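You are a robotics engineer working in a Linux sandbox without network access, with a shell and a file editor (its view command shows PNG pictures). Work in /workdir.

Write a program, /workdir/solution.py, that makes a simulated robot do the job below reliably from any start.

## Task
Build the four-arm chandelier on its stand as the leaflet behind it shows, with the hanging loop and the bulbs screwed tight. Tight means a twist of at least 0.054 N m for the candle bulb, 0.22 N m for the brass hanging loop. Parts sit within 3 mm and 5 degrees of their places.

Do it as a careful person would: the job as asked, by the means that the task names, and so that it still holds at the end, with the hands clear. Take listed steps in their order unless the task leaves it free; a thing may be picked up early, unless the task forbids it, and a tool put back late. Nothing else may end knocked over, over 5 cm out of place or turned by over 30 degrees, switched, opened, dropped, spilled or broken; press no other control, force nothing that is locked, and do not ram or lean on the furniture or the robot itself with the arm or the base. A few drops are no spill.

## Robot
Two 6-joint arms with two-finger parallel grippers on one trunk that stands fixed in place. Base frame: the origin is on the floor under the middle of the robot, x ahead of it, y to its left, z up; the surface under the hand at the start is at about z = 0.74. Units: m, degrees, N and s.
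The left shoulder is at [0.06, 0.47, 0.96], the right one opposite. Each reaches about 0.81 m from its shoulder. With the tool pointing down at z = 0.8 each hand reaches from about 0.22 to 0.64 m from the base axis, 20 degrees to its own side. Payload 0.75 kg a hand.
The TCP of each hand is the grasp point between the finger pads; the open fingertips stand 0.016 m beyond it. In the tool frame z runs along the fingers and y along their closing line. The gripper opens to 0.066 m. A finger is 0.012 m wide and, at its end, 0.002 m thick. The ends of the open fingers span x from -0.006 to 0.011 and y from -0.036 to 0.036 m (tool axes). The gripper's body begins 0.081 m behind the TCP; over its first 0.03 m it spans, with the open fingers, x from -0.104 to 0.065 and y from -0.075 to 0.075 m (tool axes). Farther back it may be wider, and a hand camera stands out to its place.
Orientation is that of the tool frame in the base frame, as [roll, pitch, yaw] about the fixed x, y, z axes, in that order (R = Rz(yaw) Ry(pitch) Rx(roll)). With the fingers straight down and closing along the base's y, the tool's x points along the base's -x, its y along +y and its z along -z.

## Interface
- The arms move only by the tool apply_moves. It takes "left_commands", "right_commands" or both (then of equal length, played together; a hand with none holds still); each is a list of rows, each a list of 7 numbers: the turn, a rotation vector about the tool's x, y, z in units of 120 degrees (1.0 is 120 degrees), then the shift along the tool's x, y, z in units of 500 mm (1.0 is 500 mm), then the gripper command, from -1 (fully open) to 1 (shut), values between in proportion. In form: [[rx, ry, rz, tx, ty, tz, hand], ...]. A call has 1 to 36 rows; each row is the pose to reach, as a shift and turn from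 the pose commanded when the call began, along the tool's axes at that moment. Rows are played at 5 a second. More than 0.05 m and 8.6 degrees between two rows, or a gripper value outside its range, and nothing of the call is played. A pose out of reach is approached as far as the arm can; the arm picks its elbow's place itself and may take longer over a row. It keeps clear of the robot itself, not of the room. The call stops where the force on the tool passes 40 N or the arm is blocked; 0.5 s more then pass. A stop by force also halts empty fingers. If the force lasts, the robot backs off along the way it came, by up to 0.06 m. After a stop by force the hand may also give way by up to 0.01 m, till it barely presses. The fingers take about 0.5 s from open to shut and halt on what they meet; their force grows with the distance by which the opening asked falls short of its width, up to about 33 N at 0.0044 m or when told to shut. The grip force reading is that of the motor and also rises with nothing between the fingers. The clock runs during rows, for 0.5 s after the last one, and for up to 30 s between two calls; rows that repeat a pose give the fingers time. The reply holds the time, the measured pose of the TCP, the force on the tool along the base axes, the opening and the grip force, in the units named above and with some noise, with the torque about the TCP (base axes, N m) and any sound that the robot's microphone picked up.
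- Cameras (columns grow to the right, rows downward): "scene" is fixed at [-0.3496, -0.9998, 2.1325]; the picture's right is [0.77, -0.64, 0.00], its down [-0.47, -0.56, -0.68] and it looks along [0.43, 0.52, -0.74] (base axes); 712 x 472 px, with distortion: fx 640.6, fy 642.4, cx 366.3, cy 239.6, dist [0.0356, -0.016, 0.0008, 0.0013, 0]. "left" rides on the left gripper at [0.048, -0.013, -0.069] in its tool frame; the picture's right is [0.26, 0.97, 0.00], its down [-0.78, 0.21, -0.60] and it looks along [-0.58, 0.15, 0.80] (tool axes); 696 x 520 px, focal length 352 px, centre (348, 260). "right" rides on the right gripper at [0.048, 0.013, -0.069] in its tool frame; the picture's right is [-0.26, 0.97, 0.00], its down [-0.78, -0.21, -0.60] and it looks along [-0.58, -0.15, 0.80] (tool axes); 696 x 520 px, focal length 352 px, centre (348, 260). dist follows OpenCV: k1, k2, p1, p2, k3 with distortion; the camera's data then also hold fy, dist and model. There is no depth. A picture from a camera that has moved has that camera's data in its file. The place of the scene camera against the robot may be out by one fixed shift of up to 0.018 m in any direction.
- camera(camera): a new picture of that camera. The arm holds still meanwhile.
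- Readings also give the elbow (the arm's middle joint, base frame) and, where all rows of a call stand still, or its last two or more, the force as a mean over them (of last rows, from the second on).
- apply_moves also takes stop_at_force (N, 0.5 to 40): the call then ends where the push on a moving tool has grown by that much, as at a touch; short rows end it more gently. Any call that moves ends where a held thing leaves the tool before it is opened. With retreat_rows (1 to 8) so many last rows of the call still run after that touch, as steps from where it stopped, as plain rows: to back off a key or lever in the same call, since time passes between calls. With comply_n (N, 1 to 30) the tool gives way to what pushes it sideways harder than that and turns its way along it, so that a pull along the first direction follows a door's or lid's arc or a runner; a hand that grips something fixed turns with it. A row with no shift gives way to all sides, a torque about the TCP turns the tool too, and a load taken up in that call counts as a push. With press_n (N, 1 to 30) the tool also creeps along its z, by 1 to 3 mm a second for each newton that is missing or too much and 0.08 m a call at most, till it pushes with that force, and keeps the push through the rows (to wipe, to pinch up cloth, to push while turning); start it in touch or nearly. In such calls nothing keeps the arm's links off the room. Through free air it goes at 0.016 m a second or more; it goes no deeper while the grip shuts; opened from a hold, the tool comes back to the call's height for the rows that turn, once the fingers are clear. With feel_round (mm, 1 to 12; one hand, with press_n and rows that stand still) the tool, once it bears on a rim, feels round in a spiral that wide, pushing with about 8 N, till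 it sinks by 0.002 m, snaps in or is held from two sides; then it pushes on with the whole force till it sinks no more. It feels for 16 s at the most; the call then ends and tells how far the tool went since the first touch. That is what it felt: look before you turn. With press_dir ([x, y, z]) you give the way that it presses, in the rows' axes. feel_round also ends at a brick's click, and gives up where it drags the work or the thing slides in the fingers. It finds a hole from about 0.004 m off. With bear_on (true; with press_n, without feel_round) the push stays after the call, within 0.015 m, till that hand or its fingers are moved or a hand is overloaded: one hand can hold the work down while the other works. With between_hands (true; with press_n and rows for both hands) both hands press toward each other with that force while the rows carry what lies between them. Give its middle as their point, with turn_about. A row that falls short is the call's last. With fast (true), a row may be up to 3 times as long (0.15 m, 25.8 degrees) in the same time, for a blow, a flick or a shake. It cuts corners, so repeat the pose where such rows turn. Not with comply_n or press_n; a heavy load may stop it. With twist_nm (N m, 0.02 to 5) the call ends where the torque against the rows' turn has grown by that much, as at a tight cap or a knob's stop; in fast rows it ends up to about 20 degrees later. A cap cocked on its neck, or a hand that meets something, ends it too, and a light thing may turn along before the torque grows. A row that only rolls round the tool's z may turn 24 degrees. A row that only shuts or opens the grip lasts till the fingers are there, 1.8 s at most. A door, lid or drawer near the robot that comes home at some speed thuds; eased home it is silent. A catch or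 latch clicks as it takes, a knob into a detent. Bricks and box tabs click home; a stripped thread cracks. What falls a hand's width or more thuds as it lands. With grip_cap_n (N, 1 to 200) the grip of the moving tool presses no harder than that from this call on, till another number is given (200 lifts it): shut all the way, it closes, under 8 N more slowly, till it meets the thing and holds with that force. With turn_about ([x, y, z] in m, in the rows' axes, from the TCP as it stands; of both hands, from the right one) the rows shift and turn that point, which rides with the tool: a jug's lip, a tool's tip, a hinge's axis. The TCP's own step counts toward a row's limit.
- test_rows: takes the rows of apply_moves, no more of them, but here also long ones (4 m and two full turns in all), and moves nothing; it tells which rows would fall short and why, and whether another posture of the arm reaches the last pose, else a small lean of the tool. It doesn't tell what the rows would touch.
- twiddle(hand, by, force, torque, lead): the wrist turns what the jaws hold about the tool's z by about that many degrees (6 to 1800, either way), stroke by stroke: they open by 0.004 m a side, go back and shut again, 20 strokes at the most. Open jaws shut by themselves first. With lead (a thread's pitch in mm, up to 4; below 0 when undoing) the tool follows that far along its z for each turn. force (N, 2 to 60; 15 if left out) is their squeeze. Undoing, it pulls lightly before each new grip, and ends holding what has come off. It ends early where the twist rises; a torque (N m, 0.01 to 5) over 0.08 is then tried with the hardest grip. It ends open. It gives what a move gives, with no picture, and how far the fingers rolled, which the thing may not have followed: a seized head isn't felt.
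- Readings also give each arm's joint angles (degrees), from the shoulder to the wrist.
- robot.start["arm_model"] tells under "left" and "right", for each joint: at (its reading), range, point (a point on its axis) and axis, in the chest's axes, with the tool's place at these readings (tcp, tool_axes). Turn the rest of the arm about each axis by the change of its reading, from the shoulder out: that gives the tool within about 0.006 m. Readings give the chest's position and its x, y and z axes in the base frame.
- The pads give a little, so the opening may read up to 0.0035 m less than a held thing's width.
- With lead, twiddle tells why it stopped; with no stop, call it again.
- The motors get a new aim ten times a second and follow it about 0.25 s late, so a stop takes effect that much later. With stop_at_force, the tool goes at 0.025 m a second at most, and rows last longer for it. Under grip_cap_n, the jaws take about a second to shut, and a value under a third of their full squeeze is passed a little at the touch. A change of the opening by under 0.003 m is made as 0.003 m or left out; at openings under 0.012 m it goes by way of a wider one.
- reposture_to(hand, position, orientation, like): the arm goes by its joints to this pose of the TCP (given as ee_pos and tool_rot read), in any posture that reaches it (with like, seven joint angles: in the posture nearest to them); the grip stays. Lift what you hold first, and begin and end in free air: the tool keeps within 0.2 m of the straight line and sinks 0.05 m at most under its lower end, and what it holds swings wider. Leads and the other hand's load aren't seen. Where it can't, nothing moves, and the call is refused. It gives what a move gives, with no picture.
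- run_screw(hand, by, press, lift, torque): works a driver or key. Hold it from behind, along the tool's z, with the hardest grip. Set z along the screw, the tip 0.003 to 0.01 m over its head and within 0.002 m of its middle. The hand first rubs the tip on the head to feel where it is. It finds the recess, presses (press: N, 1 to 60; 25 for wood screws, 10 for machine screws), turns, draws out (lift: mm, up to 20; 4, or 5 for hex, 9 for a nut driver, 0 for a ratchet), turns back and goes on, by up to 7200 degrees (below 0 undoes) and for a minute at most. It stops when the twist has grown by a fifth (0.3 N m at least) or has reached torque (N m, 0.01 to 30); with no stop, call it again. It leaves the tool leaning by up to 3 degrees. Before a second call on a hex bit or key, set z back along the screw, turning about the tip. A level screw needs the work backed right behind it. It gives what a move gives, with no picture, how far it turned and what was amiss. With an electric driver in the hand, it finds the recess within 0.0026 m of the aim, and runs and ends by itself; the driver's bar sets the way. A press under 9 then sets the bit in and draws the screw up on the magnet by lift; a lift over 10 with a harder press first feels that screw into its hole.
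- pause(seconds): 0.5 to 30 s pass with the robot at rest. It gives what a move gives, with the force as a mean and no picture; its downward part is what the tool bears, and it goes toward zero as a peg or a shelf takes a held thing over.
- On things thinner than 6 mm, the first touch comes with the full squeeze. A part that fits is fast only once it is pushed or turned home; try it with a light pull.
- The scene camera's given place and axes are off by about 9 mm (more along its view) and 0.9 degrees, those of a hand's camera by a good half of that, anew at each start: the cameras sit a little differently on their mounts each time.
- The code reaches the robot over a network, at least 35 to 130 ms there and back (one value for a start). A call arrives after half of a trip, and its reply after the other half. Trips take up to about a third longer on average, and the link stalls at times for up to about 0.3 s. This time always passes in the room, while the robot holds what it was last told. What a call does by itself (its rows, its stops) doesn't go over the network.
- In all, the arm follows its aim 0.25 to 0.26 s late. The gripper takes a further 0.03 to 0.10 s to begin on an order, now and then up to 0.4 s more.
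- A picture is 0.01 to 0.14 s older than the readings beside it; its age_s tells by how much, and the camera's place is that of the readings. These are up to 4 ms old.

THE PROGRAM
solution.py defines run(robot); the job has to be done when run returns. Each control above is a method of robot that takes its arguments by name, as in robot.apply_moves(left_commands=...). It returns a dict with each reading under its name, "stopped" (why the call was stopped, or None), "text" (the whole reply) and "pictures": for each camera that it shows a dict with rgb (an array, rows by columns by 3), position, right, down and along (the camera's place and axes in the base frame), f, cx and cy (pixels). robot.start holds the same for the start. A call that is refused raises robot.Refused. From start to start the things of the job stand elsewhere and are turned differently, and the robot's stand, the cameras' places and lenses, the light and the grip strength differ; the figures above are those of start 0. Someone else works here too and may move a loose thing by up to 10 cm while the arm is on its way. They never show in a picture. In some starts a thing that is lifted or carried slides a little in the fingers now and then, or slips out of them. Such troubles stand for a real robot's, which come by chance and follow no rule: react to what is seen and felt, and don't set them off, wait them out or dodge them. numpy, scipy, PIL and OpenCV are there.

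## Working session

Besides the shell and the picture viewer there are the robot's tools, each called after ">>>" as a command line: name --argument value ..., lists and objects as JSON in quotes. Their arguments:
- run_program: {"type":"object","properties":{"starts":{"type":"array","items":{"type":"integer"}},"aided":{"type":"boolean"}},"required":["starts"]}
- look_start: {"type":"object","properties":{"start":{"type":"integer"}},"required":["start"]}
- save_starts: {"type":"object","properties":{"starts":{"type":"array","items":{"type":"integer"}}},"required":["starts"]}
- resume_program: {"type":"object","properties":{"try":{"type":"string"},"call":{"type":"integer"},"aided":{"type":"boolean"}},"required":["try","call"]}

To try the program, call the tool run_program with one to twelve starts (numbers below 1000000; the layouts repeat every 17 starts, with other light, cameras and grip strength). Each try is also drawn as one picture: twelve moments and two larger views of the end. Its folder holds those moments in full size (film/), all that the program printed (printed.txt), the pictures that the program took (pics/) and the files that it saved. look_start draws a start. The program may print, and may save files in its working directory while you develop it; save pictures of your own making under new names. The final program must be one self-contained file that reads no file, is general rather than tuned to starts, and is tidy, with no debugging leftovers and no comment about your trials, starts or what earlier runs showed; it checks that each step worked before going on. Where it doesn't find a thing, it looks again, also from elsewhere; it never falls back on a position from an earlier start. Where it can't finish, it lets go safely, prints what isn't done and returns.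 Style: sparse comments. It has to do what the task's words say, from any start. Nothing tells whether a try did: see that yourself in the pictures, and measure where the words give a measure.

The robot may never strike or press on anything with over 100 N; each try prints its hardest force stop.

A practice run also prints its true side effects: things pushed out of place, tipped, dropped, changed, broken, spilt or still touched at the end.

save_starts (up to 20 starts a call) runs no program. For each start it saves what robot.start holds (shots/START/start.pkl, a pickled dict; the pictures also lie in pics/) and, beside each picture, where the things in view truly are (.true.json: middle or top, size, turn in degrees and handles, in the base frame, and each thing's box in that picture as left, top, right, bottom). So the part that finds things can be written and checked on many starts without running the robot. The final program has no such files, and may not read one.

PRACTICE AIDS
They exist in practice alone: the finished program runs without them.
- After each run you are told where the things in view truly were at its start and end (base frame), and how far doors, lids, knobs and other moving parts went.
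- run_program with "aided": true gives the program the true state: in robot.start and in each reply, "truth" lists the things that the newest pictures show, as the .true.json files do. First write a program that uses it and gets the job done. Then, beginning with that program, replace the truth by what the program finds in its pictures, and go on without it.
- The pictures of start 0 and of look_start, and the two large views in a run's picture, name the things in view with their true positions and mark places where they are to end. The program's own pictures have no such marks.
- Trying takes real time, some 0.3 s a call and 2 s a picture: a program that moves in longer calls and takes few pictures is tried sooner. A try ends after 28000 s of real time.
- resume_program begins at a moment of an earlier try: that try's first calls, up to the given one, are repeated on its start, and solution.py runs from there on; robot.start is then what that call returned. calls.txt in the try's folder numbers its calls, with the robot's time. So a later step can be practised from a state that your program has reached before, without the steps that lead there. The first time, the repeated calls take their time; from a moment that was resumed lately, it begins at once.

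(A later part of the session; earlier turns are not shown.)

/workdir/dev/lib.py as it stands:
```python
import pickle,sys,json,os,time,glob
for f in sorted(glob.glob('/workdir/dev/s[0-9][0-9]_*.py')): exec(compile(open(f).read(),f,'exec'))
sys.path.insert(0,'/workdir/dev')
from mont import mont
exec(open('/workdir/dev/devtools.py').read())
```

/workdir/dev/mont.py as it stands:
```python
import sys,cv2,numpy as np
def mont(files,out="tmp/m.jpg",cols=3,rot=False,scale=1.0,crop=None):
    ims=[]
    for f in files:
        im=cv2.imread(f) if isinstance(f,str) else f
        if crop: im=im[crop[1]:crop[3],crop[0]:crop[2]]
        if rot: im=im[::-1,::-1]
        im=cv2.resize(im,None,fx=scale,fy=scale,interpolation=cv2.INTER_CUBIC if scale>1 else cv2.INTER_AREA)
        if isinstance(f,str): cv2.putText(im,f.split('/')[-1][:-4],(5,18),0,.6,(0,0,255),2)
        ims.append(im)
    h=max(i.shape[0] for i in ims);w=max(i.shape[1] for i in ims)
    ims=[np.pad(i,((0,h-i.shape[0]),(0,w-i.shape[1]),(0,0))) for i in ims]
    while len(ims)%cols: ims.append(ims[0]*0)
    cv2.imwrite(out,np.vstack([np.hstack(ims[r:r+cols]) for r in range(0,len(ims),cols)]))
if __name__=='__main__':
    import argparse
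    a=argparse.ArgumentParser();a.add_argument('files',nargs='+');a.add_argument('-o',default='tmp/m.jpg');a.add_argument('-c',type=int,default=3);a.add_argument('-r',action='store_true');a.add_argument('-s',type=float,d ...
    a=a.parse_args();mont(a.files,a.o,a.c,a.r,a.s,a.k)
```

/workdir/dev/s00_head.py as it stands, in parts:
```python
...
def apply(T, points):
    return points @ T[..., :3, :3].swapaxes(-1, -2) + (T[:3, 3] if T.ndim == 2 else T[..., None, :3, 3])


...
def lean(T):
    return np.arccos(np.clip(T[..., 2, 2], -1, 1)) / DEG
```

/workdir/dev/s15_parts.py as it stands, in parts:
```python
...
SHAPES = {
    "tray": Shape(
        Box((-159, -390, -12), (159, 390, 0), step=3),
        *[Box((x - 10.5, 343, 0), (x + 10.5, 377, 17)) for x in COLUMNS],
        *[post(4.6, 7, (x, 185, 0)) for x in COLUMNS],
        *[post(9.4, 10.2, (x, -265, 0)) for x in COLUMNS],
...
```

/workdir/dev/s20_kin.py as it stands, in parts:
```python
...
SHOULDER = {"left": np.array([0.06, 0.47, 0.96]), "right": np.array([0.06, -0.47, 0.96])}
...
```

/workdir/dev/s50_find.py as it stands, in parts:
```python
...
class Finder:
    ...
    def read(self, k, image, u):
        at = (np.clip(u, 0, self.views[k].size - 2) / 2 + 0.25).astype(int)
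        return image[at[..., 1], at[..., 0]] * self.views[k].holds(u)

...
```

```bash
cd /workdir; cat dev/s50_find.py dev/s60_hand.py dev/devrun.py dev/devtools.py
```

```text
# ---------------------------------------------------------------- finding things

WOOD, GREEN = np.array([0.13, 0.24]), np.array([-0.14, 0.04])


def tints(view):
    """Logarithms of red to green, green to blue, and of the brightness."""
    r, g, b = np.log(cv2.GaussianBlur(view.rgb, (0, 0), 1).astype(np.float32) + 8).transpose(2, 0, 1)
    return np.dstack([r - g, g - b, g])


def colour_cast(views):
    """The shift of tint that lays the commonest colours on those of the tray and the table."""
    pixels = np.vstack([tints(v)[::3, ::3].reshape(-1, 3) for v in views])
    counts = np.histogram2d(*pixels[pixels[:, 2] > 4.2, :2].T, 200, [(-0.5, 0.5)] * 2)[0]
    counts = ndimage.gaussian_filter(counts, 2)
    shifts = np.indices((49, 49)).reshape(2, -1).T - 24
    score = np.prod([counts[tuple((shifts + int(100) + (c * 200).astype(int)).T)] for c in (WOOD, GREEN)], axis=0)
    return shifts[score.argmax()] / 200


def near(tint, centre, widths):
    return np.exp(-0.5 * (((tint[..., :2] - centre) / widths) ** 2).sum(-1)).astype(np.float32)


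def tray_hint(view, tray):
    """Scores a guess by wood inside the tray's rim and the table's green outside."""
    tint = tints(view)[..., :2] - view.hand.cast
    wood = cv2.GaussianBlur(near(tint, WOOD, (0.04, 0.05)) - near(tint, GREEN, (0.05, 0.04)), (0, 0), 2)
    grid = np.mgrid[-0.19:0.2:0.02, -0.47:0.48:0.02, 0:1].reshape(3, -1).T
    depth = (tray.shape.high[:2] - np.abs(grid[:, :2])).min(1)
    X = apply(tray.pose(), grid[depth < 0.06])
    sign = np.sign(depth[depth < 0.06]).astype(np.float32)
    return lambda project: (lambda u: 2 * (view.sample(wood, u) * view.holds(u) * sign).mean(1))(project(X))


def ramp(x, low, high):
    return np.clip((x - low) / (high - low), 0, 1)


def paints(view):
    """For each paint, how much every second pixel looks like it."""
    tint = tints(view)[::2, ::2] - [*view.hand.cast, 0]
    red, yellow, light = tint.transpose(2, 0, 1)
    wood = near(tint, WOOD, (0.03, 0.04)) > 0.5
    light = light - (np.median(light[wood]) if wood.sum() > 500 else 5.1)
    white = ramp(-np.abs(red - 0.01), -0.08, -0.05) * ramp(-np.abs(yellow - 0.06), -0.18, -0.13) * ramp(light, -0.6, -0.3)
    glare = np.maximum(ramp(light, 0.25, 0.4), view.rgb[::2, ::2, 1] > 250)
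    brass = np.maximum(ramp(yellow - 0.5 * red, 0.24, 0.36) * ramp(red, -0.1, -0.02), 0.8 * glare)
    black = ramp(-light, 0.6, 0.9)
    paper = cv2.morphologyEx(1.0 * (np.abs(red) < 0.07) * (light > 0.12), cv2.MORPH_CLOSE, np.ones((9, 9)))
    ivory = ramp(-np.abs(red - 0.015), -0.1, -0.07) * ramp(-np.abs(yellow - 0.1), -0.22, -0.17)
    return {"white": white, "ivory": ivory, "paper": paper, "brass": brass, "arm": np.maximum(brass, black),
            "body": np.max([brass, black, ramp(red - 0.3 * yellow, 0.1, 0.15)], axis=0),
            "teal": ramp(-red, 0.25, 0.4) * ramp(-yellow, -0.2, -0.1),
            "amber": ramp(red, 0.2, 0.32) * ramp(yellow, 0.5, 0.8)}


def sphere(count):
    z = np.linspace(-1, 1, count + 2)[1:-1]
    angle = np.arange(count) * np.pi * (3 - 5 ** 0.5)
    return np.c_[np.cos(angle) * np.sqrt(1 - z * z), np.sin(angle) * np.sqrt(1 - z * z), z]


SIGHTS = sphere(160)


@lru_cache(None)
def stencil(kind, sight):
    """Edge points, their normals and points within the outline, as seen from one side."""
    shape, way = SHAPES[kind], SIGHTS[sight]
    eye, across = shape.middle + 0.3 * way, np.linalg.svd(way[None])[2][1:].T
    X, N = shape.contour(eye)
    keep = spaced(X @ across + 0.3, N @ across, shape.reach / 25)
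    keep = keep[~hidden(X[keep], eye, [shape.distance])]
    edges = farthest(np.c_[X[keep], N[keep] * 2 * MM], 80)
    skin = shape.skin[np.argsort(-shape.skin @ way)]
    skin = skin[spaced(skin @ across + 0.3, np.ones((len(skin), 2)), shape.reach / 20)]
    margin = cKDTree(X[keep] @ across).query(skin @ across)[0]
    return edges[:, :3], edges[:, 3:], farthest(skin[margin >= np.median(margin)], 24)


@lru_cache(None)
def rests(kind):
    """The ways in which a part can lie on level ground, standing first."""
    shape, rng, found = SHAPES[kind], np.random.default_rng(0), [ry(1.0 if kind == "arm" else 0)]
    arms = shape.hull - shape.skin.mean(0)
    for R in LYING[kind]:
        for size in np.geomspace(6, 0.3, 12):
            tries = Rotation.from_rotvec(rng.normal(size=(40, 3)) * [1, 1, 0] * size * DEG).as_matrix() @ R
            R = max([R, *tries], key=lambda R: (arms @ R[2]).min())
        found.append(R)
    return found


class Finder:
    """Looks for parts in a set of views whose cameras are known."""
    STEP = 5 * MM

    def __init__(self, world, views):
        self.world, self.views = world, views
        self.cameras = [world.tray.pose() @ v.over_tray for v in views]
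        self.paints = [{name: (255 * p).astype(np.uint8) for name, p in paints(v).items()} for v in views]
        self.free = [self.beside_fingers(v, c) for v, c in zip(views, self.cameras)]
        if world.leaflet is None:
            world.leaflet = self.leaflet()
        for k, free in enumerate(self.free):
            free[self.sheet(k, world.leaflet) > 0] = 0
        for thing in world.things(world.tray):
            self.cover(thing)

    @staticmethod
    def beside_fingers(view, camera):
        pixels = np.mgrid[:view.size[1]:4, :view.size[0]:4][::-1].transpose(1, 2, 0)
        rays = np.insert((pixels - view.centre) / view.f, 2, 1, axis=2)
        fingers = view.fingers()
        free = np.min([fingers(apply(camera, rays * depth)) for depth in np.arange(0.012, 0.11, 0.004)], axis=0) > MM
        return free.repeat(2, 0).repeat(2, 1).astype(np.uint8)

    def sheet(self, k, T):
        corners = LEAFLET.middle + LEAFLET.half * [[-1, -1, -1], [-1, 1, -1], [-1, 1, 1], [-1, -1, 1]]
        u, depth = self.views[k].project(self.cameras[k], apply(T, corners))
        mask = np.zeros_like(self.free[k])
        return cv2.fillPoly(mask, [(u * 8).astype(np.int32)], 255, cv2.LINE_AA, 4) if depth.min() > 0.02 else mask

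    def leaflet(self):
        papers = [(p["paper"] / np.float32(128) - 1) * free for p, free in zip(self.paints, self.free)]

        def standing(p):
            return self.world.tray.pose() @ pose((p[0], p[1], TABLE - TRAY), rz(p[2] * 100) @ ry(p[3] * 100))

        def cost(p):
            return -sum((self.sheet(k, standing(p)) * paper).sum() for k, paper in enumerate(papers))

        best = min(([0.23, y, 0, 0.25] for y in np.arange(-0.2, 0.2, 0.05)), key=cost)
        for _ in range(2):
            simplex = np.vstack([best, best + 0.03 * np.eye(4)])
            best = minimize(cost, best, method="Nelder-Mead", options={"initial_simplex": simplex, "maxfev": 150}).x
        return standing(best)

    def cover(self, thing):
        for view, camera, free in zip(self.views, self.cameras, self.free):
            u, depth = view.project(camera, apply(thing.pose(), thing.shape.skin))
            u, depth = u[view.holds(u, 0)], depth[view.holds(u, 0)]
            if len(u):
                mask = np.zeros_like(free)
                mask[tuple((u[:, ::-1] / 2).astype(int).T)] = 1
                size = int(min(2 * MM * view.f / np.median(depth), 15))
                free[cv2.morphologyEx(mask, cv2.MORPH_CLOSE, np.ones((size | 1,) * 2, np.uint8)) > 0] = 0

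    def read(self, k, image, u):
        at = (np.clip(u, 0, self.views[k].size - 2) / 2 + 0.25).astype(int)
        return image[at[..., 1], at[..., 0]] * self.views[k].holds(u)

    def painted(self, kind, X, size=3):
        """How well all views agree that the part's paint is at these points."""
        seen, total = 0, 0.2
        for k, view in enumerate(self.views):
            u = view.project(self.cameras[k], X)[0]
            free = self.read(k, self.free[k], u)
            paint = cv2.blur(cv2.dilate(self.paints[k][PAINT[kind]] * self.free[k], np.ones((size, size))), (size, size))
            seen, total = seen + free * self.read(k, paint, u) / 255, total + free
        return seen / total

    def likeness(self, kind, poses, blur=None):
        """Scores poses by paint, and by edges within blur of the outline's if that is given."""
        middles = poses[:, :3, :3] @ SHAPES[kind].middle + poses[:, :3, 3]
        sums = np.zeros((4, len(poses)))
        for k, (view, camera) in enumerate(zip(self.views, self.cameras)):
            u, depth = view.project(camera, middles)
            shown = np.flatnonzero(view.holds(u, -20) & (depth > 0.03))
            if not len(shown):
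                continue
            T, weight = poses[shown], np.minimum(0.35 / depth[shown], 1.5) ** 2
            sights = (np.einsum("ni,nij->nj", camera[:3, 3] - middles[shown], T[:, :3, :3]) @ SIGHTS.T).argmax(1)
            used, index = np.unique(sights, return_inverse=True)
            edges, normals, faces = (np.array(a) for a in zip(*[stencil(kind, s) for s in used]))
            turns = T[:, :3, :3].transpose(0, 2, 1)
            u = view.project(camera, faces[index] @ turns + T[:, None, :3, 3])[0]
            free = self.read(k, self.free[k], u)
            sums[:2, shown] += weight * np.mean([free * self.read(k, self.paints[k][PAINT[kind]], u) / 255, free], axis=2)
            if blur:
                u, depth = view.project(camera, edges[index] @ turns + T[:, None, :3, 3])
                gaps = view.gaps(u, normals[index] @ (turns @ camera[:3, :2]))
                free = self.read(k, self.free[k], u)
                close = np.exp(-0.5 * gaps ** 2 / (0.9 ** 2 + (blur * view.f / np.maximum(depth, 0.03)) ** 2))
                sums[2:, shown] += weight * np.mean([free * close, free], axis=2)
        paint, edges = sums[0::2] / (sums[1::2] + 0.15)
        return edges * ramp(paint, -0.2, 0.8) if blur else paint

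    def grounded(self, kind, turns, points):
        """Poses with the part's core over these points and its lowest point on the tray or the table."""
        poses = np.tile(np.eye(4), (len(points), 1, 1))
        poses[:, :3, :3], poses[:, :3, 3] = turns, points - turns @ (np.array(CORE[kind]) * MM)
        for T in np.array_split(poses, len(poses) // 2000 + 1):
            X = SHAPES[kind].hull @ T[:, :3, :3].transpose(0, 2, 1) + T[:, None, :3, 3]
            T[:, 2, 3] += (self.world.ground(X) - X[..., 2]).max(1)
        return poses

    def guesses(self, kind, rest, grid):
        core = rest[2] @ (np.array(CORE[kind]) * MM) - (SHAPES[kind].hull @ rest[2]).min()
        grid = grid + UP * (self.world.ground(grid) + core - grid[:, 2])[:, None]
        paint = self.painted(kind, grid)
        grid = grid[np.argsort(-paint)[:min((paint > 0.45).sum(), 1200)]]
        period = SYMMETRY.get(kind, 0) if abs(rest[2, 2]) > 0.99 else 180 if kind == "sleeve" else 360
        yaws = np.arange(0, max(period, 1), 7.5 if kind in ("arm", "body") else 15)
        inside, outward = self.world.tray_edge(grid)
        brink = np.abs(inside) < SHAPES[kind].reach
        poses = [np.zeros((0, 4, 4))]
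        for tilt in (0,) if kind == "body" else (0, 11, 22, 33):
            chosen = brink | (tilt == 0)
            if chosen.any():
                tilts = Rotation.from_rotvec(np.cross(UP, outward[chosen]) * tilt * DEG).as_matrix()
                for yaw in yaws:
                    T = self.grounded(kind, tilts @ rz(yaw) @ rest, grid[chosen])
                    poses.append(T[self.likeness(kind, T) > 0.5])
        return np.vstack(poses)

    def refined(self, kind, T):
        rng, middle = np.random.default_rng(0), SHAPES[kind].middle
        for size in (1, 0.6, 0.35):
            twists = rng.normal(size=(120, 6)) * spread((3, 3, 1), (3, 3, 6)) * size
            twists[0] = 0
            poses = np.tile(T, (120, 1, 1))
            poses[:, :3, :3] = Rotation.from_rotvec(twists[:, 3:]).as_matrix() @ T[:3, :3]
            poses[:, :3, 3] = apply(T, middle) + twists[:, :3] - poses[:, :3, :3] @ middle
            scores = self.likeness(kind, poses, 1.5 * MM * size)
            T = poses[scores.argmax()]
        return T

    def polished(self, kind, start):
        """The pose fitted to the edges in all views, and how well it fits."""
        T, prior = start, np.diag(spread(3, 4) ** -2)
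        for widths in ((2.5, 2, 1.5), (1.5, 1.3)):
            outlines = [(Outline(v, SHAPES[kind], T, self.world.things(), c), c) for v, c in zip(self.views, self.cameras)]
            outlines = [(o, c) for o, c in outlines if len(o) >= 10]
            for width in widths:
                H, b = prior, -prior @ twist_between(start, T)
                for outline, camera in outlines:
                    rows, offsets, weights = outline.measure(camera, T, width)
                    rows = rows @ about(T[:3, 3])
                    H, b = H + rows.T @ (rows * weights[:, None]), b + rows.T @ (weights * offsets)
                T = nudged(T, np.linalg.solve(H, b))
        support = sum(len(o) * o.support(c, T) for o, c in outlines) / (sum(len(o) for o, _ in outlines) + 10)
        if kind in ("pan", "plate"):
            bore = self.painted(kind, apply(T, Lathe.ring(12) * 7.6 * MM + UP * (11 if kind == "plate" else 1.5) * MM), 1)
            support += (bore.mean() - 0.6) * (0.25 if kind == "plate" else -0.25)
        return support * ramp(self.likeness(kind, T[None])[0], -0.2, 0.75), T

    def candidates(self, kind, attitudes, grid, count):
        found = []
        for rest in rests(kind)[attitudes]:
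            poses = self.guesses(kind, rest, grid)
            scores = np.concatenate([self.likeness(kind, T, 2.2 * MM) for T in np.array_split(poses, len(poses) // 2000 + 1)])
            middles = poses[:, :3, :3] @ SHAPES[kind].middle + poses[:, :3, 3]
            for _ in range(count):
                if scores.max(initial=0) > 0.3:
                    best = scores.argmax()
                    score, T = self.polished(kind, self.refined(kind, poses[best]))
                    found.append((score - 0.04 * (rest is not rests(kind)[0]), T, kind))
                    scores[norm(middles - middles[best]) < min(0.8 * SHAPES[kind].reach, 0.025)] = 0
        return found

    def vacant(self, kind, T):
        X = apply(T, SHAPES[kind].skin[::3])
        return all(np.mean(placed(t.shape, t.pose())(X) < 1.5 * MM) < 0.2 for t in self.world.things(self.world.tray))

    def find(self, things, grid):
        """Gives the best fitting poses over the grid to those of the things that have none."""
        for group in (("body",), ("baluster", "bead"), ("plate", "pan"), ("arm",), ("bulb", "sleeve"), ("loop",)):
            pool = []
            for attitudes, enough in ((slice(1), 0.62), (slice(1, None), 0.45), (slice(None), 0.42)):
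                missing = [t for t in things if t.kind in group and not t.known]
                for kind, count in Counter(t.kind for t in missing).items():
                    pool += self.candidates(kind, attitudes, grid, count + 3)
                if DEBUG and missing: print('  ',group,enough,[(k[:3],round(float(s),2),round(lean(T)),*(T[:2,3]*1000).astype(int).tolist()) for s,T,k in sorted(pool,key=lambda e:-e[0]) if s>.3])
                for score, T, kind in sorted(pool, key=lambda entry: -entry[0]):
                    thing = next((t for t in missing if t.kind == kind and not t.known), None)
                    if thing and score > enough and self.vacant(kind, T):
                        thing.put(T, spread(1.5, 2))
                        thing.score=score
                        self.cover(thing)


# ---------------------------------------------------------------- moving a hand

def floats(values):
    return np.asarray(values, float).tolist()


def rpy(T):
    return floats(Rotation.from_matrix(T[:3, :3]).as_euler("xyz", degrees=True))


class Hand(Limb):
    """Friction holds a joint until its command leads by lead[0] (going down in angle) or lead[1] (going up)."""
    GIVE = np.array([0.05, 0.08, 0.15, 0.2, 0.2, 0.2])
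    LEARN = np.array([0.5, 0.8, 0.5, 0.3, 0.4, 0.3])

    def __init__(self, robot, belief, side):
        super().__init__(belief, side)
        self.robot, self.asked = robot, OPEN
        self.lead = np.array([[-0.13, -2.25, -0.75, -0.05, -0.15, -0.1], [0.13, -0.15, -0.1, 0.05, 0.15, 0.1]])
        self.take(robot.start)
        self.command = forward(side, self.q + self.lead.mean(0))
        self.exact = False

    def take(self, reply):
        R = Rotation.from_euler("xyz", reply[self.side + "_tool_rot"], degrees=True).as_matrix()
        q = inverse(self.side, pose(reply[self.side + "_ee_pos"], R))
        self.q = np.delete(reply[self.side + "_joint angles"], 2) if q is None else q
        self.width, self.reply = reply[self.side + "_width"], reply
        return reply

    def lose_command(self):
        self.command, self.exact = forward(self.side, self.q + self.lead.mean(0)), False

    def anchor(self):
        """Makes the commanded pose known again; for free air."""
        q = self.q + self.lead.mean(0)
        T = forward(self.side, q)
        self.take(self.robot.reposture_to(hand=self.side, position=floats(T[:3, 3]), orientation=rpy(T),
                                          like=floats(np.insert(q, 2, 0))))
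        self.command, self.exact = T, True

    def play(self, poses, **options):
        """Commands a series of poses; False if the robot stopped before their end."""
        for first in range(0, len(poses), 36):
            steps = [inv(self.command) @ T for T in poses[first:first + 36]]
            rows = [floats([*turn_vector(T[:3, :3]) / DEG / 120, *T[:3, 3] / 0.5, 1 - 2 * self.asked / OPEN])
                    for T in steps]
            reply = self.take(self.robot.apply_moves(**{self.side + "_commands": rows}, **options))
            self.command = poses[first:first + 36][-1]
            if reply["stopped"]:
                self.command = forward(self.side, self.q)
                return False
        return True

    def follow(self, path, learn=True, **options):
        """Runs through joint angles so that the joints, not their commands, arrive."""
        previous, way = self.q, np.zeros(6)
        commands = []
        for q in path:
            change = q - previous
            way = np.clip(way + change / self.GIVE, -1, 1)
            commands.append(q + self.lead.mean(0) + way * (self.lead[1] - self.lead[0]) / 2)
            previous = q
        done = self.play([forward(self.side, q) for q in commands + commands[-1:]], **options)
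        if done and learn:
            miss = np.clip(path[-1] - self.q, -0.4, 0.4)
            self.lead += miss * np.array([1 - way, 1 + way]).clip(0.5, 2) / 2 * self.LEARN
        return done

    def between(self, a, b, step=0.02):
        span = twist_between(forward(self.side, a), forward(self.side, b))
        count = max(norm(span[:3]) / step, norm(span[3:]) / DEG / 5.5, np.abs(b - a).max() / 5)
        return list(np.linspace(a, b, int(count) + 2)[1:])

    def line(self, start, goal, step):
        span = twist_between(start, goal)
        count = int(max(norm(span[:3]) / step, norm(span[3:]) / DEG / 3)) + 1
        return [self.joints_for(nudged(start, span * (k + 1) / count)) for k in range(count)]

    def slide(self, T, step=0.008, **options):
        return self.follow(self.line(self.pose(), T, step), **options)

    def jaws(self, width, **options):
        self.asked = float(np.clip(width, 0, OPEN))
        self.play([self.command] * 4, **options)

    def look(self):
        return View(self, self.robot.camera(camera=self.side)["pictures"][self.side])

import pickle,time,os,sys,traceback
class Tap:
    """dev: records calls"""
    def __init__(s,robot): s.r=robot;s.start=robot.start;s.log=[('start',{},robot.start)];s.n=0;s.Refused=robot.Refused
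    def __getattr__(s,name):
        if name.startswith('__'): raise AttributeError(name)
        f=getattr(s.r,name)
        def call(**kw):
            r=f(**kw);s.n+=1
            q={k:v for k,v in r.items() if k!='pictures'}
            q['pictures']={c:{k:(cv2.imencode('.png',v)[1] if k=='rgb' else v) for k,v in p.items()} for c,p in r.get('pictures',{}).items()}
            s.log.append((name,kw,q));return r
        return call
    def save(s): pickle.dump(s.log,open('log.pkl','wb'))
def aim(side,p,tilt=0,roll=0,side_tilt=0):
    d=np.array(p)-SHOULDER[side]
    return pose(p,rz(heading(d))@rx(side_tilt)@ry(-tilt)@rz(roll)@DOWN)
def goto(h,T,**kw):
    q=h.joints_for(T)
    assert q is not None and q[2]>16,(q,T)
    return h.follow(h.between(h.q,q),**kw)
def err(h,T): return twist_between(T,h.pose())/U6
def shot(W,h,name=None):
    v=h.look();sup=W.absorb(v)
    if name: cv2.imwrite(f'v_{name}.jpg',drawn(v))
    return sup
def boot0(robot,sides=('left','right')):
    W=World();H={s:Hand(robot,W.belief,s) for s in SHOULDER}
    W.tray.put(pose([.4435,-.0552,TRAY]),spread((1,1,.01),(.001,.001,.1)))
    L=truth_things(robot.start['truth'])+[['loop',pose([.555,.13,TRAY],rz(-90))]]+[['bulb',pose([.4435+x*MM,-.3905,TRAY])] for x in COLUMNS]
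    for k,T in L:
        t=next(p for p in W.parts if p.kind==k and not p.known);t.put(T,spread((.6,.6,.3),(.3,.3,1)))
    for s,h in H.items():
        h.anchor();m=-MIRROR[s]
        if s in sides:
            for p,tilt,roll in(([.33,.12*m,1.04],10,0),([.42,.2*m,1.0],10,80),([.4,.1*m,1.03],25,-80)):
                goto(h,aim(s,p,tilt,roll));print(fmt(shot(W,h)))
        goto(h,aim(s,[.25,.42*m,1.03]))
    return W,H
def tru(robot,name):
    r=robot.camera(camera='scene')
    for t in r['truth']:
        if name in t['name']: print('  truth',t['name'],t['centre'],t['yaw'],t['tilt'],t['foot_top_z'])
def rep(h,tag,T=None):
    r=h.reply;s=h.side
    print(tag,'p',(h.pose()[:3,3]*1000).round(1),'err',None if T is None else err(h,T).round(1),'F',r[s+'_ft_force'],'M',r[s+'_wrist_torque'],'w',r[s+'_width'],r[s+'_grip_force'],r['stopped'] or '',r.get('sound') or '')
def settle(h,T,tol=.5,n=4):
    for i in range(n):
        h.slide(T)
        if norm(err(h,T)[:3])<tol: break
    return i+1
def grab(W,h,t,width=0,**kw):
    h.jaws(width,**kw);t.attach(h);W.belief.blur(t.ids,spread(1,2))
def show(t,T=None):
    sd=np.sqrt(np.diag(t.belief.cov)[t.ids])/U6
    return f"{t.kind} {(t.value[:3,3]*1000).round(1)} {(turn_vector(t.value[:3,:3])/DEG).round(1) if T is None else (twist_between(T,t.value)/U6).round(1)} sd {sd.round(1)}"
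class _P(pickle.Pickler):
    def persistent_id(s,o): return 'robot' if isinstance(o,Tap) else ('shape',next(k for k,v in SHAPES.items() if v is o)) if isinstance(o,Shape) and o is not FINGERTIP else None
class _U(pickle.Unpickler):
    def persistent_load(s,p): return s.robot if p=='robot' else SHAPES[p[1]]
    def find_class(s,m,n): return globals()[n] if n in globals() and not m.startswith(('numpy','scipy','builtins')) else super().find_class(m,n)
def checkpoint(robot,state,name):
    sys.modules.setdefault(World.__module__,type(sys)('m')).__dict__.update(globals())
    with open(f'cp_{name}.pkl','wb') as f: _P(f).dump((robot.n,state))
    print('CHECKPOINT',name,'call',robot.n)
def restore(robot,path):
    with open(path,'rb') as f:
        u=_U(f);u.robot=robot;robot.n,state=u.load();return state
np.set_printoptions(precision=3,suppress=True,linewidth=170)
U6=np.array([MM]*3+[DEG]*3)
NAMES={'curved brass arm':'arm','amber bead':'bead','brass drip pan':'pan','teal baluster':'baluster','brass clamping plate':'plate','brass chandelier body':'body','ivory candle sleeve':'sleeve'}
def truth_things(truth):
    out=[]
    for t in truth:
        k=NAMES.get(t['name'])
        if not k: continue
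        R=rz(t['yaw']);c=np.array(t['centre'])
        p=c-R@[.0485 if k=='arm' else 0,0,0];p[2]=t['foot_top_z'][0]+(.002 if k=='arm' else 0)
        out.append([k,pose(p,R@ry(1 if k=='arm' else 0)@rz(45 if k=='body' else 0))])
    return out
def drawn(view,scale=1,gam=.8,flip=True):
    im=(255*(view.rgb[:,:,::-1]/255.)**gam).astype(np.uint8);im=cv2.resize(im,None,fx=scale,fy=scale,interpolation=cv2.INTER_CUBIC)
    for t,o in getattr(view,'outlines',{}).items():
        for u in o.seen(view.camera(),t.pose())[1]: cv2.circle(im,tuple(np.round(((u+.5)*scale-.5)*8).astype(int).tolist()),6,(255,0,255),-1,cv2.LINE_AA,3)
    return im[::-1,::-1].copy() if flip else im
def fmt(sup): return ' '.join(f'{t.kind[:3]}{s:.2f}' for t,s in sup.items())
def load_views(path,H):
    import pickle
    L=pickle.load(open(path,'rb'));V=[]
    for n,kw,r in L:
        if n=='camera' and kw['camera'] in H:
            s=kw['camera'];p=dict(r['pictures'][s]);p['rgb']=cv2.imdecode(p['rgb'],1);V.append(View(H[s],p))
        elif 'left_width' in r:
            for s in H:H[s].width=r[s+'_width']
    return V,L[0][2]
```

```bash
cd /workdir; cat tmp/e8.py; echo ------; cat tmp/b1.py; echo ------; cat tmp/b5.py; echo -----; cat tmp/ebase.py; echo -----; cat tmp/e7.py
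```

```text
def tool(p,yaw,tilt): return pose(p,rz(yaw)@ry(-tilt)@DOWN)
S={'left':[((.30,.05,1.04),-10,-5),((.42,.10,1.02),-20,10),((.36,.12,1.03),60,-10),((.46,.30,1.04),10,12),((.42,.40,1.04),-80,-5),((.30,.30,1.05),0,-5)],
   'right':[((.30,-.42,1.05),-5,-5),((.42,-.50,1.04),80,-8),((.48,-.40,1.04),0,12),((.40,-.22,1.03),-65,-10),((.45,-.16,1.02),20,12),((.30,-.13,1.05),10,-5)]}
def run(robot):
    robot=Tap(robot);W=World();H={s:Hand(robot,W.belief,s) for s in SHOULDER}
    for s in ('right','left'):H[s].anchor()
    goto(H['right'],aim('right',[.25,-.42,1.06]))
    for s,h in H.items():
        for a in S[s]: goto(h,tool(*a));h.look()
        goto(h,aim(s,[.25,-.42*MIRROR[s],1.06]))
    robot.save()
------
exec(open('dev/lib.py').read())
def boot(n,verbose=False):
    W=World();H={s:Limb(W.belief,s) for s in SHOULDER}
    V,st=load_views(f'runs/021_start{n}/log.pkl',H)
    for s,h in H.items(): h.cast=colour_cast([v for v in V if v.hand is h])
    W.tray.put(pose([.48,-.07,TRAY]),spread((50,40,.01),(.001,.001,1.5)))
    out=[]
    for i in (4,7,5,9,2,11,0,6,1,10,3,8):
        v=V[i];sup=W.absorb(v,tray_hint(v,W.tray));out.append(sup.get(W.tray,0))
    print(n,[h.cast for h in H.values()],np.array(out).round(2),W.tray.value[:3,3].round(4),round(heading(W.tray.value[:,0]),2))
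    return W,H,V,st
if __name__=='__main__':
  for n in sys.argv[1:]:
    t=time.time();W,H,V,st=boot(n);print(time.time()-t)
  mont([drawn(v) for v in V],cols=3,scale=.8)
------
exec(open('tmp/b1.py').read().split('if __name__')[0])
DEBUG=bool(os.environ.get('D'))
for n in sys.argv[1:]:
    W,H,V,st=boot(n)
    t=time.time();F=Finder(W,V)
    grid=apply(W.tray.pose(),np.mgrid[-.21:.29:.005,-.54:.5:.005,0:1].reshape(3,-1).T)
    F.find(W.parts,grid);print('  time',round(time.time()-t,1))
    TT=[(NAMES[t['name']],np.array(t['centre']),t['tilt']) for t in st['truth'] if t['name'] in NAMES]
    off=TT[0][1]-W.body.middle();o=[]
    for p in W.parts:
        if not p.known: o.append(p.kind+' MISSING');continue
        m=p.middle()+off;c=[e for e in TT if e[0]==p.kind]
        s=f'{p.kind[:3]}{p.score:.2f}'
        if c:
            nn=min(c,key=lambda e:norm(e[1]-m));e=norm(nn[1]-m)*1000
            if e>5 or abs(lean(p.pose())-nn[2])>6: s+=f'[{e:.0f}mm {lean(p.pose()):.0f}/{nn[2]}]'
        elif lean(p.pose())>5: s+=f'({lean(p.pose()):.0f})'
        o.append(s)
    print('  ',' '.join(o))
    pickle.dump(dict(tray=W.tray.pose(),leaflet=W.leaflet,parts=[(p.kind,p.pose()) for p in W.parts if p.known]),open(f'tmp/lay{n}.pkl','wb'))
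    if os.environ.get('F'):
        fr=[]
        for rep in range(2):
            for v in V:
                sup=W.absorb(v)
                if rep: fr.append(dict(rgb=cv2.imencode('.png',v.rgb)[1],f=v.f,cx=v.centre[0]+.5,cy=v.centre[1]+.5,camera=v.camera(),tool=v.hand.pose(),width=v.width,things=[(t.kind,t.pose(),sup.get(t,0)) for t in W.things()]))
        pickle.dump(fr,open(f'tmp/frames_s{n}.pkl','wb'))
-----
exec_arm=0
def tool_at(h,p,tilt=0,roll=0):
    return aim(h.side,p,tilt,roll)
def pick(W,h,t,z,tag,tilt=0,roll=0,open_=OPEN,x=-.0034,**kw):
    G=lambda:aim(h.side,apply(t.pose(),np.array([0,0,z])),tilt,roll)@pose([x,0,0])
    print('--',t.kind,h.joints_for(G()))
    goto(h,shifted(G(),[0,0,.15]));h.jaws(OPEN);h.slide(shifted(G(),[0,0,.07]),.02);print(fmt(shot(W,h,tag+'a')));h.jaws(open_)
    g=G();settle(h,shifted(g,[0,0,.02]),1);settle(h,g);rep(h,'at',g);grab(W,h,t,**kw);v0=t.value;rep(h,'shut',g);print(fmt(shot(W,h,tag+'b')),show(t,v0))
    h.slide(shifted(g,[0,0,.03]),.004);h.slide(shifted(g,[0,0,.12]),.01);W.belief.blur(t.ids,spread(.5,1));print(fmt(shot(W,h,tag+'c')),show(t,v0));rep(h,'up')
    return v0
def seat_fn(h,t,frame,roll=None):
    def seat(dz):
        F=frame()@pose([0,0,dz]);best=None
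        for a in range(0,360,3):
            T=F@pose(R=rz(a))@inv(t.value);q=h.joints_for(T)
            if q is not None:
                c=abs(wrap(heading(-T[:2,0]+T[:2,2]*1e-3)-heading(F[:3,3]-SHOULDER[h.side])-(roll or 0)))
                if best is None or c<best[0]: best=c,a
        return best[1]
    a=seat(0)
    return lambda dz:frame()@pose([0,0,dz],rz(a))@inv(t.value)
def put(W,h,t,seat,v0,tag,dzs,high=.02):
    print(h.joints_for(seat(high)))
    T=h.pose();goto(h,shifted(aim(h.side,(T[:3,3]+SHOULDER[h.side]*[1,1,0]*.2)/[1.2,1.2,1]*[1,1,0]+[0,0,1.0]),[0,0,0]))
    goto(h,seat(high));print(fmt(shot(W,h,tag+'d')),show(t,v0));print(settle(h,seat(.003)));print(fmt(shot(W,h,tag+'e')),show(t,v0))
    print(settle(h,seat(.002),.4));rep(h,'above',seat(.002))
    for dz in dzs:
        h.slide(seat(dz),.004,learn=False);rep(h,f'in {dz}',seat(dz))
    W.belief.blur(t.ids,spread(1,3));print(fmt(shot(W,h,tag+'f')),show(t,v0))
def release(W,h,t,parent,drop,up,tag):
    h.slide(h.pose());h.jaws(min(OPEN,h.width+.014));t.attach(parent);t.value=shifted(t.value,[0,0,-drop]);W.belief.blur(t.ids,spread(2,2));h.slide(shifted(h.pose(),[0,0,up]),.02);print(fmt(shot(W,h,tag+'g')),show(t));rep(h,'rel')
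def kind(W,k): return [p for p in W.parts if p.kind==k]
def pick_arm(W,h,arm,tag,z=.066):
    best=None
    for a in (90,-90):
        grasp=pose([.0911,0,z],rz(a)@DOWN)@pose([-.0034,0,0])
        q=h.joints_for(arm.pose()@grasp)
        if best is None or abs(q[5]+40)<best[0]: best=abs(q[5]+40),grasp
    grasp=best[1]
    G=arm.pose()@grasp;print(h.joints_for(G))
    goto(h,shifted(G,[0,0,.17]));h.jaws(.04);h.slide(shifted(G,[0,0,.05]),.02);print(fmt(shot(W,h,tag+'a')));G=arm.pose()@grasp
    settle(h,G);rep(h,'at',G);shot(W,h,tag+'b');grab(W,h,arm);v0=arm.value;rep(h,'shut',G);print(fmt(shot(W,h,tag+'c')),show(arm,v0))
    h.slide(shifted(G,[0,0,.03]),.004);rep(h,'up');h.slide(shifted(G,[0,0,.19]),.01);W.belief.blur(arm.ids,spread(1,2));print(fmt(shot(W,h,tag+'d')),show(arm,v0))
    return v0
def put_arm(robot,W,h,arm,k,v0,tag,off=(0,0)):
    b=W.body
    seat=lambda dz:b.pose()@pose(R=rz(90*k))@pose([.029+off[0],off[1],.0874+dz])@inv(arm.value)
    print(h.joints_for(seat(.06)))
    goto(h,seat(.07));print(fmt(shot(W,h,tag+'e')));h.slide(seat(.02),.02);print(fmt(shot(W,h,tag+'f')),show(arm,v0));print(settle(h,seat(.004)));print(fmt(shot(W,h,tag+'g')),show(arm,v0),show(b))
    print(settle(h,seat(.002),.3));rep(h,'above',seat(.002))
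    for dz in(-.002,-.005,-.009,-.014,-.02,-.026):
        h.slide(seat(dz),.003,learn=False);rep(h,f'in {dz}',seat(dz))
    W.belief.blur(arm.ids,spread(1,3));print(fmt(shot(W,h,tag+'h')),show(arm,v0))
    h.slide(h.pose());h.jaws(.04);arm.attach(b);W.belief.blur(arm.ids,spread(2,2));h.slide(shifted(h.pose(),[0,0,.06]),.02);print(fmt(shot(W,h,tag+'i')),show(arm))
    h.slide(shifted(h.pose(),[0,0,.06]),.02)
-----
exec_arm=0
def tool_at(h,p,tilt=0,roll=0):
    return aim(h.side,p,tilt,roll)
def pick(W,h,t,z,tag,tilt=0,roll=0,open_=OPEN,x=-.0034,**kw):
    G=lambda:aim(h.side,apply(t.pose(),np.array([0,0,z])),tilt,roll)@pose([x,0,0])
    print('--',t.kind,h.joints_for(G()))
    goto(h,shifted(G(),[0,0,.15]));h.jaws(OPEN);h.slide(shifted(G(),[0,0,.07]),.02);print(fmt(shot(W,h,tag+'a')));h.jaws(open_)
    g=G();settle(h,shifted(g,[0,0,.02]),1);settle(h,g);rep(h,'at',g);grab(W,h,t,**kw);v0=t.value;rep(h,'shut',g);print(fmt(shot(W,h,tag+'b')),show(t,v0))
    h.slide(shifted(g,[0,0,.03]),.004);h.slide(shifted(g,[0,0,.12]),.01);W.belief.blur(t.ids,spread(.5,1));print(fmt(shot(W,h,tag+'c')),show(t,v0));rep(h,'up')
    return v0
def seat_fn(h,t,frame,roll=None):
    def seat(dz):
        F=frame()@pose([0,0,dz]);best=None
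        for a in range(0,360,3):
            T=F@pose(R=rz(a))@inv(t.value);q=h.joints_for(T)
            if q is not None:
                c=abs(wrap(heading(-T[:2,0]+T[:2,2]*1e-3)-heading(F[:3,3]-SHOULDER[h.side])-(roll or 0)))
                if best is None or c<best[0]: best=c,a
        return best[1]
    a=seat(0)
    return lambda dz:frame()@pose([0,0,dz],rz(a))@inv(t.value)
def put(W,h,t,seat,v0,tag,dzs,high=.02):
    print(h.joints_for(seat(high)))
    T=h.pose();goto(h,shifted(aim(h.side,(T[:3,3]+SHOULDER[h.side]*[1,1,0]*.2)/[1.2,1.2,1]*[1,1,0]+[0,0,1.0]),[0,0,0]))
    goto(h,seat(high));print(fmt(shot(W,h,tag+'d')),show(t,v0));print(settle(h,seat(.003)));print(fmt(shot(W,h,tag+'e')),show(t,v0))
    print(settle(h,seat(.002),.4));rep(h,'above',seat(.002))
    for dz in dzs:
        h.slide(seat(dz),.004,learn=False);rep(h,f'in {dz}',seat(dz))
    W.belief.blur(t.ids,spread(1,3));print(fmt(shot(W,h,tag+'f')),show(t,v0))
def release(W,h,t,parent,drop,up,tag):
    h.slide(h.pose());h.jaws(min(OPEN,h.width+.014));t.attach(parent);t.value=shifted(t.value,[0,0,-drop]);W.belief.blur(t.ids,spread(2,2));h.slide(shifted(h.pose(),[0,0,up]),.02);print(fmt(shot(W,h,tag+'g')),show(t));rep(h,'rel')
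def kind(W,k): return [p for p in W.parts if p.kind==k]
def pick_arm(W,h,arm,tag,z=.066):
    best=None
    for a in (90,-90):
        grasp=pose([.0911,0,z],rz(a)@DOWN)@pose([-.0034,0,0])
        q=h.joints_for(arm.pose()@grasp)
        if best is None or abs(q[5]+40)<best[0]: best=abs(q[5]+40),grasp
    grasp=best[1]
    G=arm.pose()@grasp;print(h.joints_for(G))
    goto(h,shifted(G,[0,0,.17]));h.jaws(.04);h.slide(shifted(G,[0,0,.05]),.02);print(fmt(shot(W,h,tag+'a')));G=arm.pose()@grasp
    settle(h,G);rep(h,'at',G);shot(W,h,tag+'b');grab(W,h,arm);v0=arm.value;rep(h,'shut',G);print(fmt(shot(W,h,tag+'c')),show(arm,v0))
    h.slide(shifted(G,[0,0,.03]),.004);rep(h,'up');h.slide(shifted(G,[0,0,.19]),.01);W.belief.blur(arm.ids,spread(1,2));print(fmt(shot(W,h,tag+'d')),show(arm,v0))
    return v0
def put_arm(robot,W,h,arm,k,v0,tag,off=(0,0)):
    b=W.body
    seat=lambda dz:b.pose()@pose(R=rz(90*k))@pose([.029+off[0],off[1],.0874+dz])@inv(arm.value)
    print(h.joints_for(seat(.06)))
    goto(h,seat(.07));print(fmt(shot(W,h,tag+'e')));h.slide(seat(.02),.02);print(fmt(shot(W,h,tag+'f')),show(arm,v0));print(settle(h,seat(.004)));print(fmt(shot(W,h,tag+'g')),show(arm,v0),show(b))
    print(settle(h,seat(.002),.3));rep(h,'above',seat(.002))
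    for dz in(-.002,-.005,-.009,-.014,-.02,-.026):
        h.slide(seat(dz),.003,learn=False);rep(h,f'in {dz}',seat(dz))
    W.belief.blur(arm.ids,spread(1,3));print(fmt(shot(W,h,tag+'h')),show(arm,v0))
    h.slide(h.pose());h.jaws(.04);arm.attach(b);W.belief.blur(arm.ids,spread(2,2));h.slide(shifted(h.pose(),[0,0,.06]),.02);print(fmt(shot(W,h,tag+'i')),show(arm))
    h.slide(shifted(h.pose(),[0,0,.06]),.02)
def run(robot):
    robot=Tap(robot);W,H=restore(robot,'/workdir/runs/019_start0/cp_look.pkl');b=W.body
    try:
        for k,z in(('plate',.0877),('baluster',.0997),('bead',.1517)): kind(W,k)[0].put(pose([0,0,z]),spread(.4,.5),b)
        h=H['left'];t=kind(W,'loop')[0]
        G=lambda:t.pose()@pose([0,0,.043],DOWN)
        goto(h,shifted(G(),[0,0,.05]));h.jaws(.03);print(fmt(shot(W,h,'a')));g=G();settle(h,g);rep(h,'at',g);shot(W,h,'b');grab(W,h,t);v0=t.value;rep(h,'shut',g);print(fmt(shot(W,h,'c')),show(t,v0))
        h.slide(shifted(g,[0,0,.03]),.004);h.slide(shifted(g,[-.04,.03,.12]),.01);W.belief.blur(t.ids,spread(.5,2));print(fmt(shot(W,h,'d')),show(t,v0));rep(h,'up')
        top=lambda:b.pose()@pose([0,0,.194])
        s=seat_fn(h,t,top,-100);put(W,h,t,s,v0,'L',(-.002,-.005,-.008,-.011),.02)
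        checkpoint(robot,(W,H),'on')
        def spin(d,dz=0,**kw):
            n=int(abs(d)/10)+1;C=h.command
            return h.play([C@pose([0,0,dz*(k+1)/n],rz(d*(k+1)/n)) for k in range(n)]+[C@pose([0,0,dz],rz(d))],**kw)
        def pr(tag): print(tag,'q5 %.1f lag %.2f'%(h.q[5],inverse('left',h.command)[5]-h.q[5]),(h.pose()[:3,3]*1000).round(1),'Mz',h.reply['left_wrist_torque'][2],'w',h.width,h.reply['stopped'] or '',h.reply.get('sound') or '')
        for stroke in range(12):
            tight=False
            while h.q[5]>-140 and not tight:
                spin(20,.0001);pr(stroke);tight=abs(h.reply['left_wrist_torque'][2])>.17
            if tight: break
            h.jaws(.055);shot(W,h,f's{stroke}');spin(-180);h.jaws(0)
        checkpoint(robot,(W,H),'tight')
        for i in range(12):
            spin(3);pr('fin')
            if i%3==2: tru(robot,'body')
        h.jaws(.055);h.slide(shifted(h.pose(),[0,0,.02]));shot(W,h,'z')
    except Exception: traceback.print_exc(file=sys.stdout)
    robot.save()
```

View /workdir/start0/pics/000_scene.png

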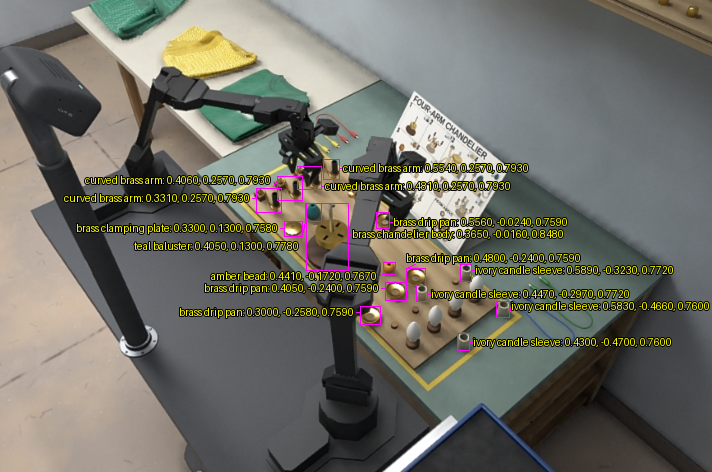

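```bash
cd /workdir; cat > tmp/showlay.py <<'E'
exec(open('dev/lib.py').read())
ims=[]
for n in (0,1,2,3,4,5,6,7,9,13,14,15):
    L=pickle.load(open(f'tmp/lay{n}.pkl','rb'))
    im=np.full((380,720,3),255,np.uint8)
    def px(X): return np.c_[360-(X[:,1]+.06)*620,370-(X[:,0]-.2)*620].astype(int)
    def dr(X,c):
        for u in px(X): cv2.circle(im,tuple(u.tolist()),0,c,-1)
    dr(apply(L['tray'],SHAPES['tray'].points),(160,160,160));dr(apply(L['leaflet'],np.mgrid[0:1,-.21:.21:.002,0:.295:.05].reshape(3,-1).T),(200,200,255))
    col=dict(body=(0,120,160),arm=(0,0,0),plate=(255,0,255),baluster=(160,160,0),bead=(0,120,255),loop=(255,0,0),pan=(0,180,220),sleeve=(0,160,0),bulb=(0,0,255))
    for k,T in L['parts']:
        dr(apply(T,SHAPES[k].skin),col[k])
        if lean(T)>5: cv2.putText(im,f'{lean(T):.0f}',tuple((px(T[None,:3,3])[0]+[12,-8]).tolist()),0,.4,(0,0,0))
    for s,c in SHOULDER.items(): cv2.circle(im,tuple(px(c[None])[0].tolist()),int(.6*620),(0,200,0))
    cv2.putText(im,str(n),(5,20),0,.7,(0,0,0));ims.append(im)
cv2.imwrite('tmp/m.jpg',np.vstack([np.hstack(ims[i:i+3]) for i in range(0,12,3)]))
E
python tmp/showlay.py
```

```text
(no output)
```

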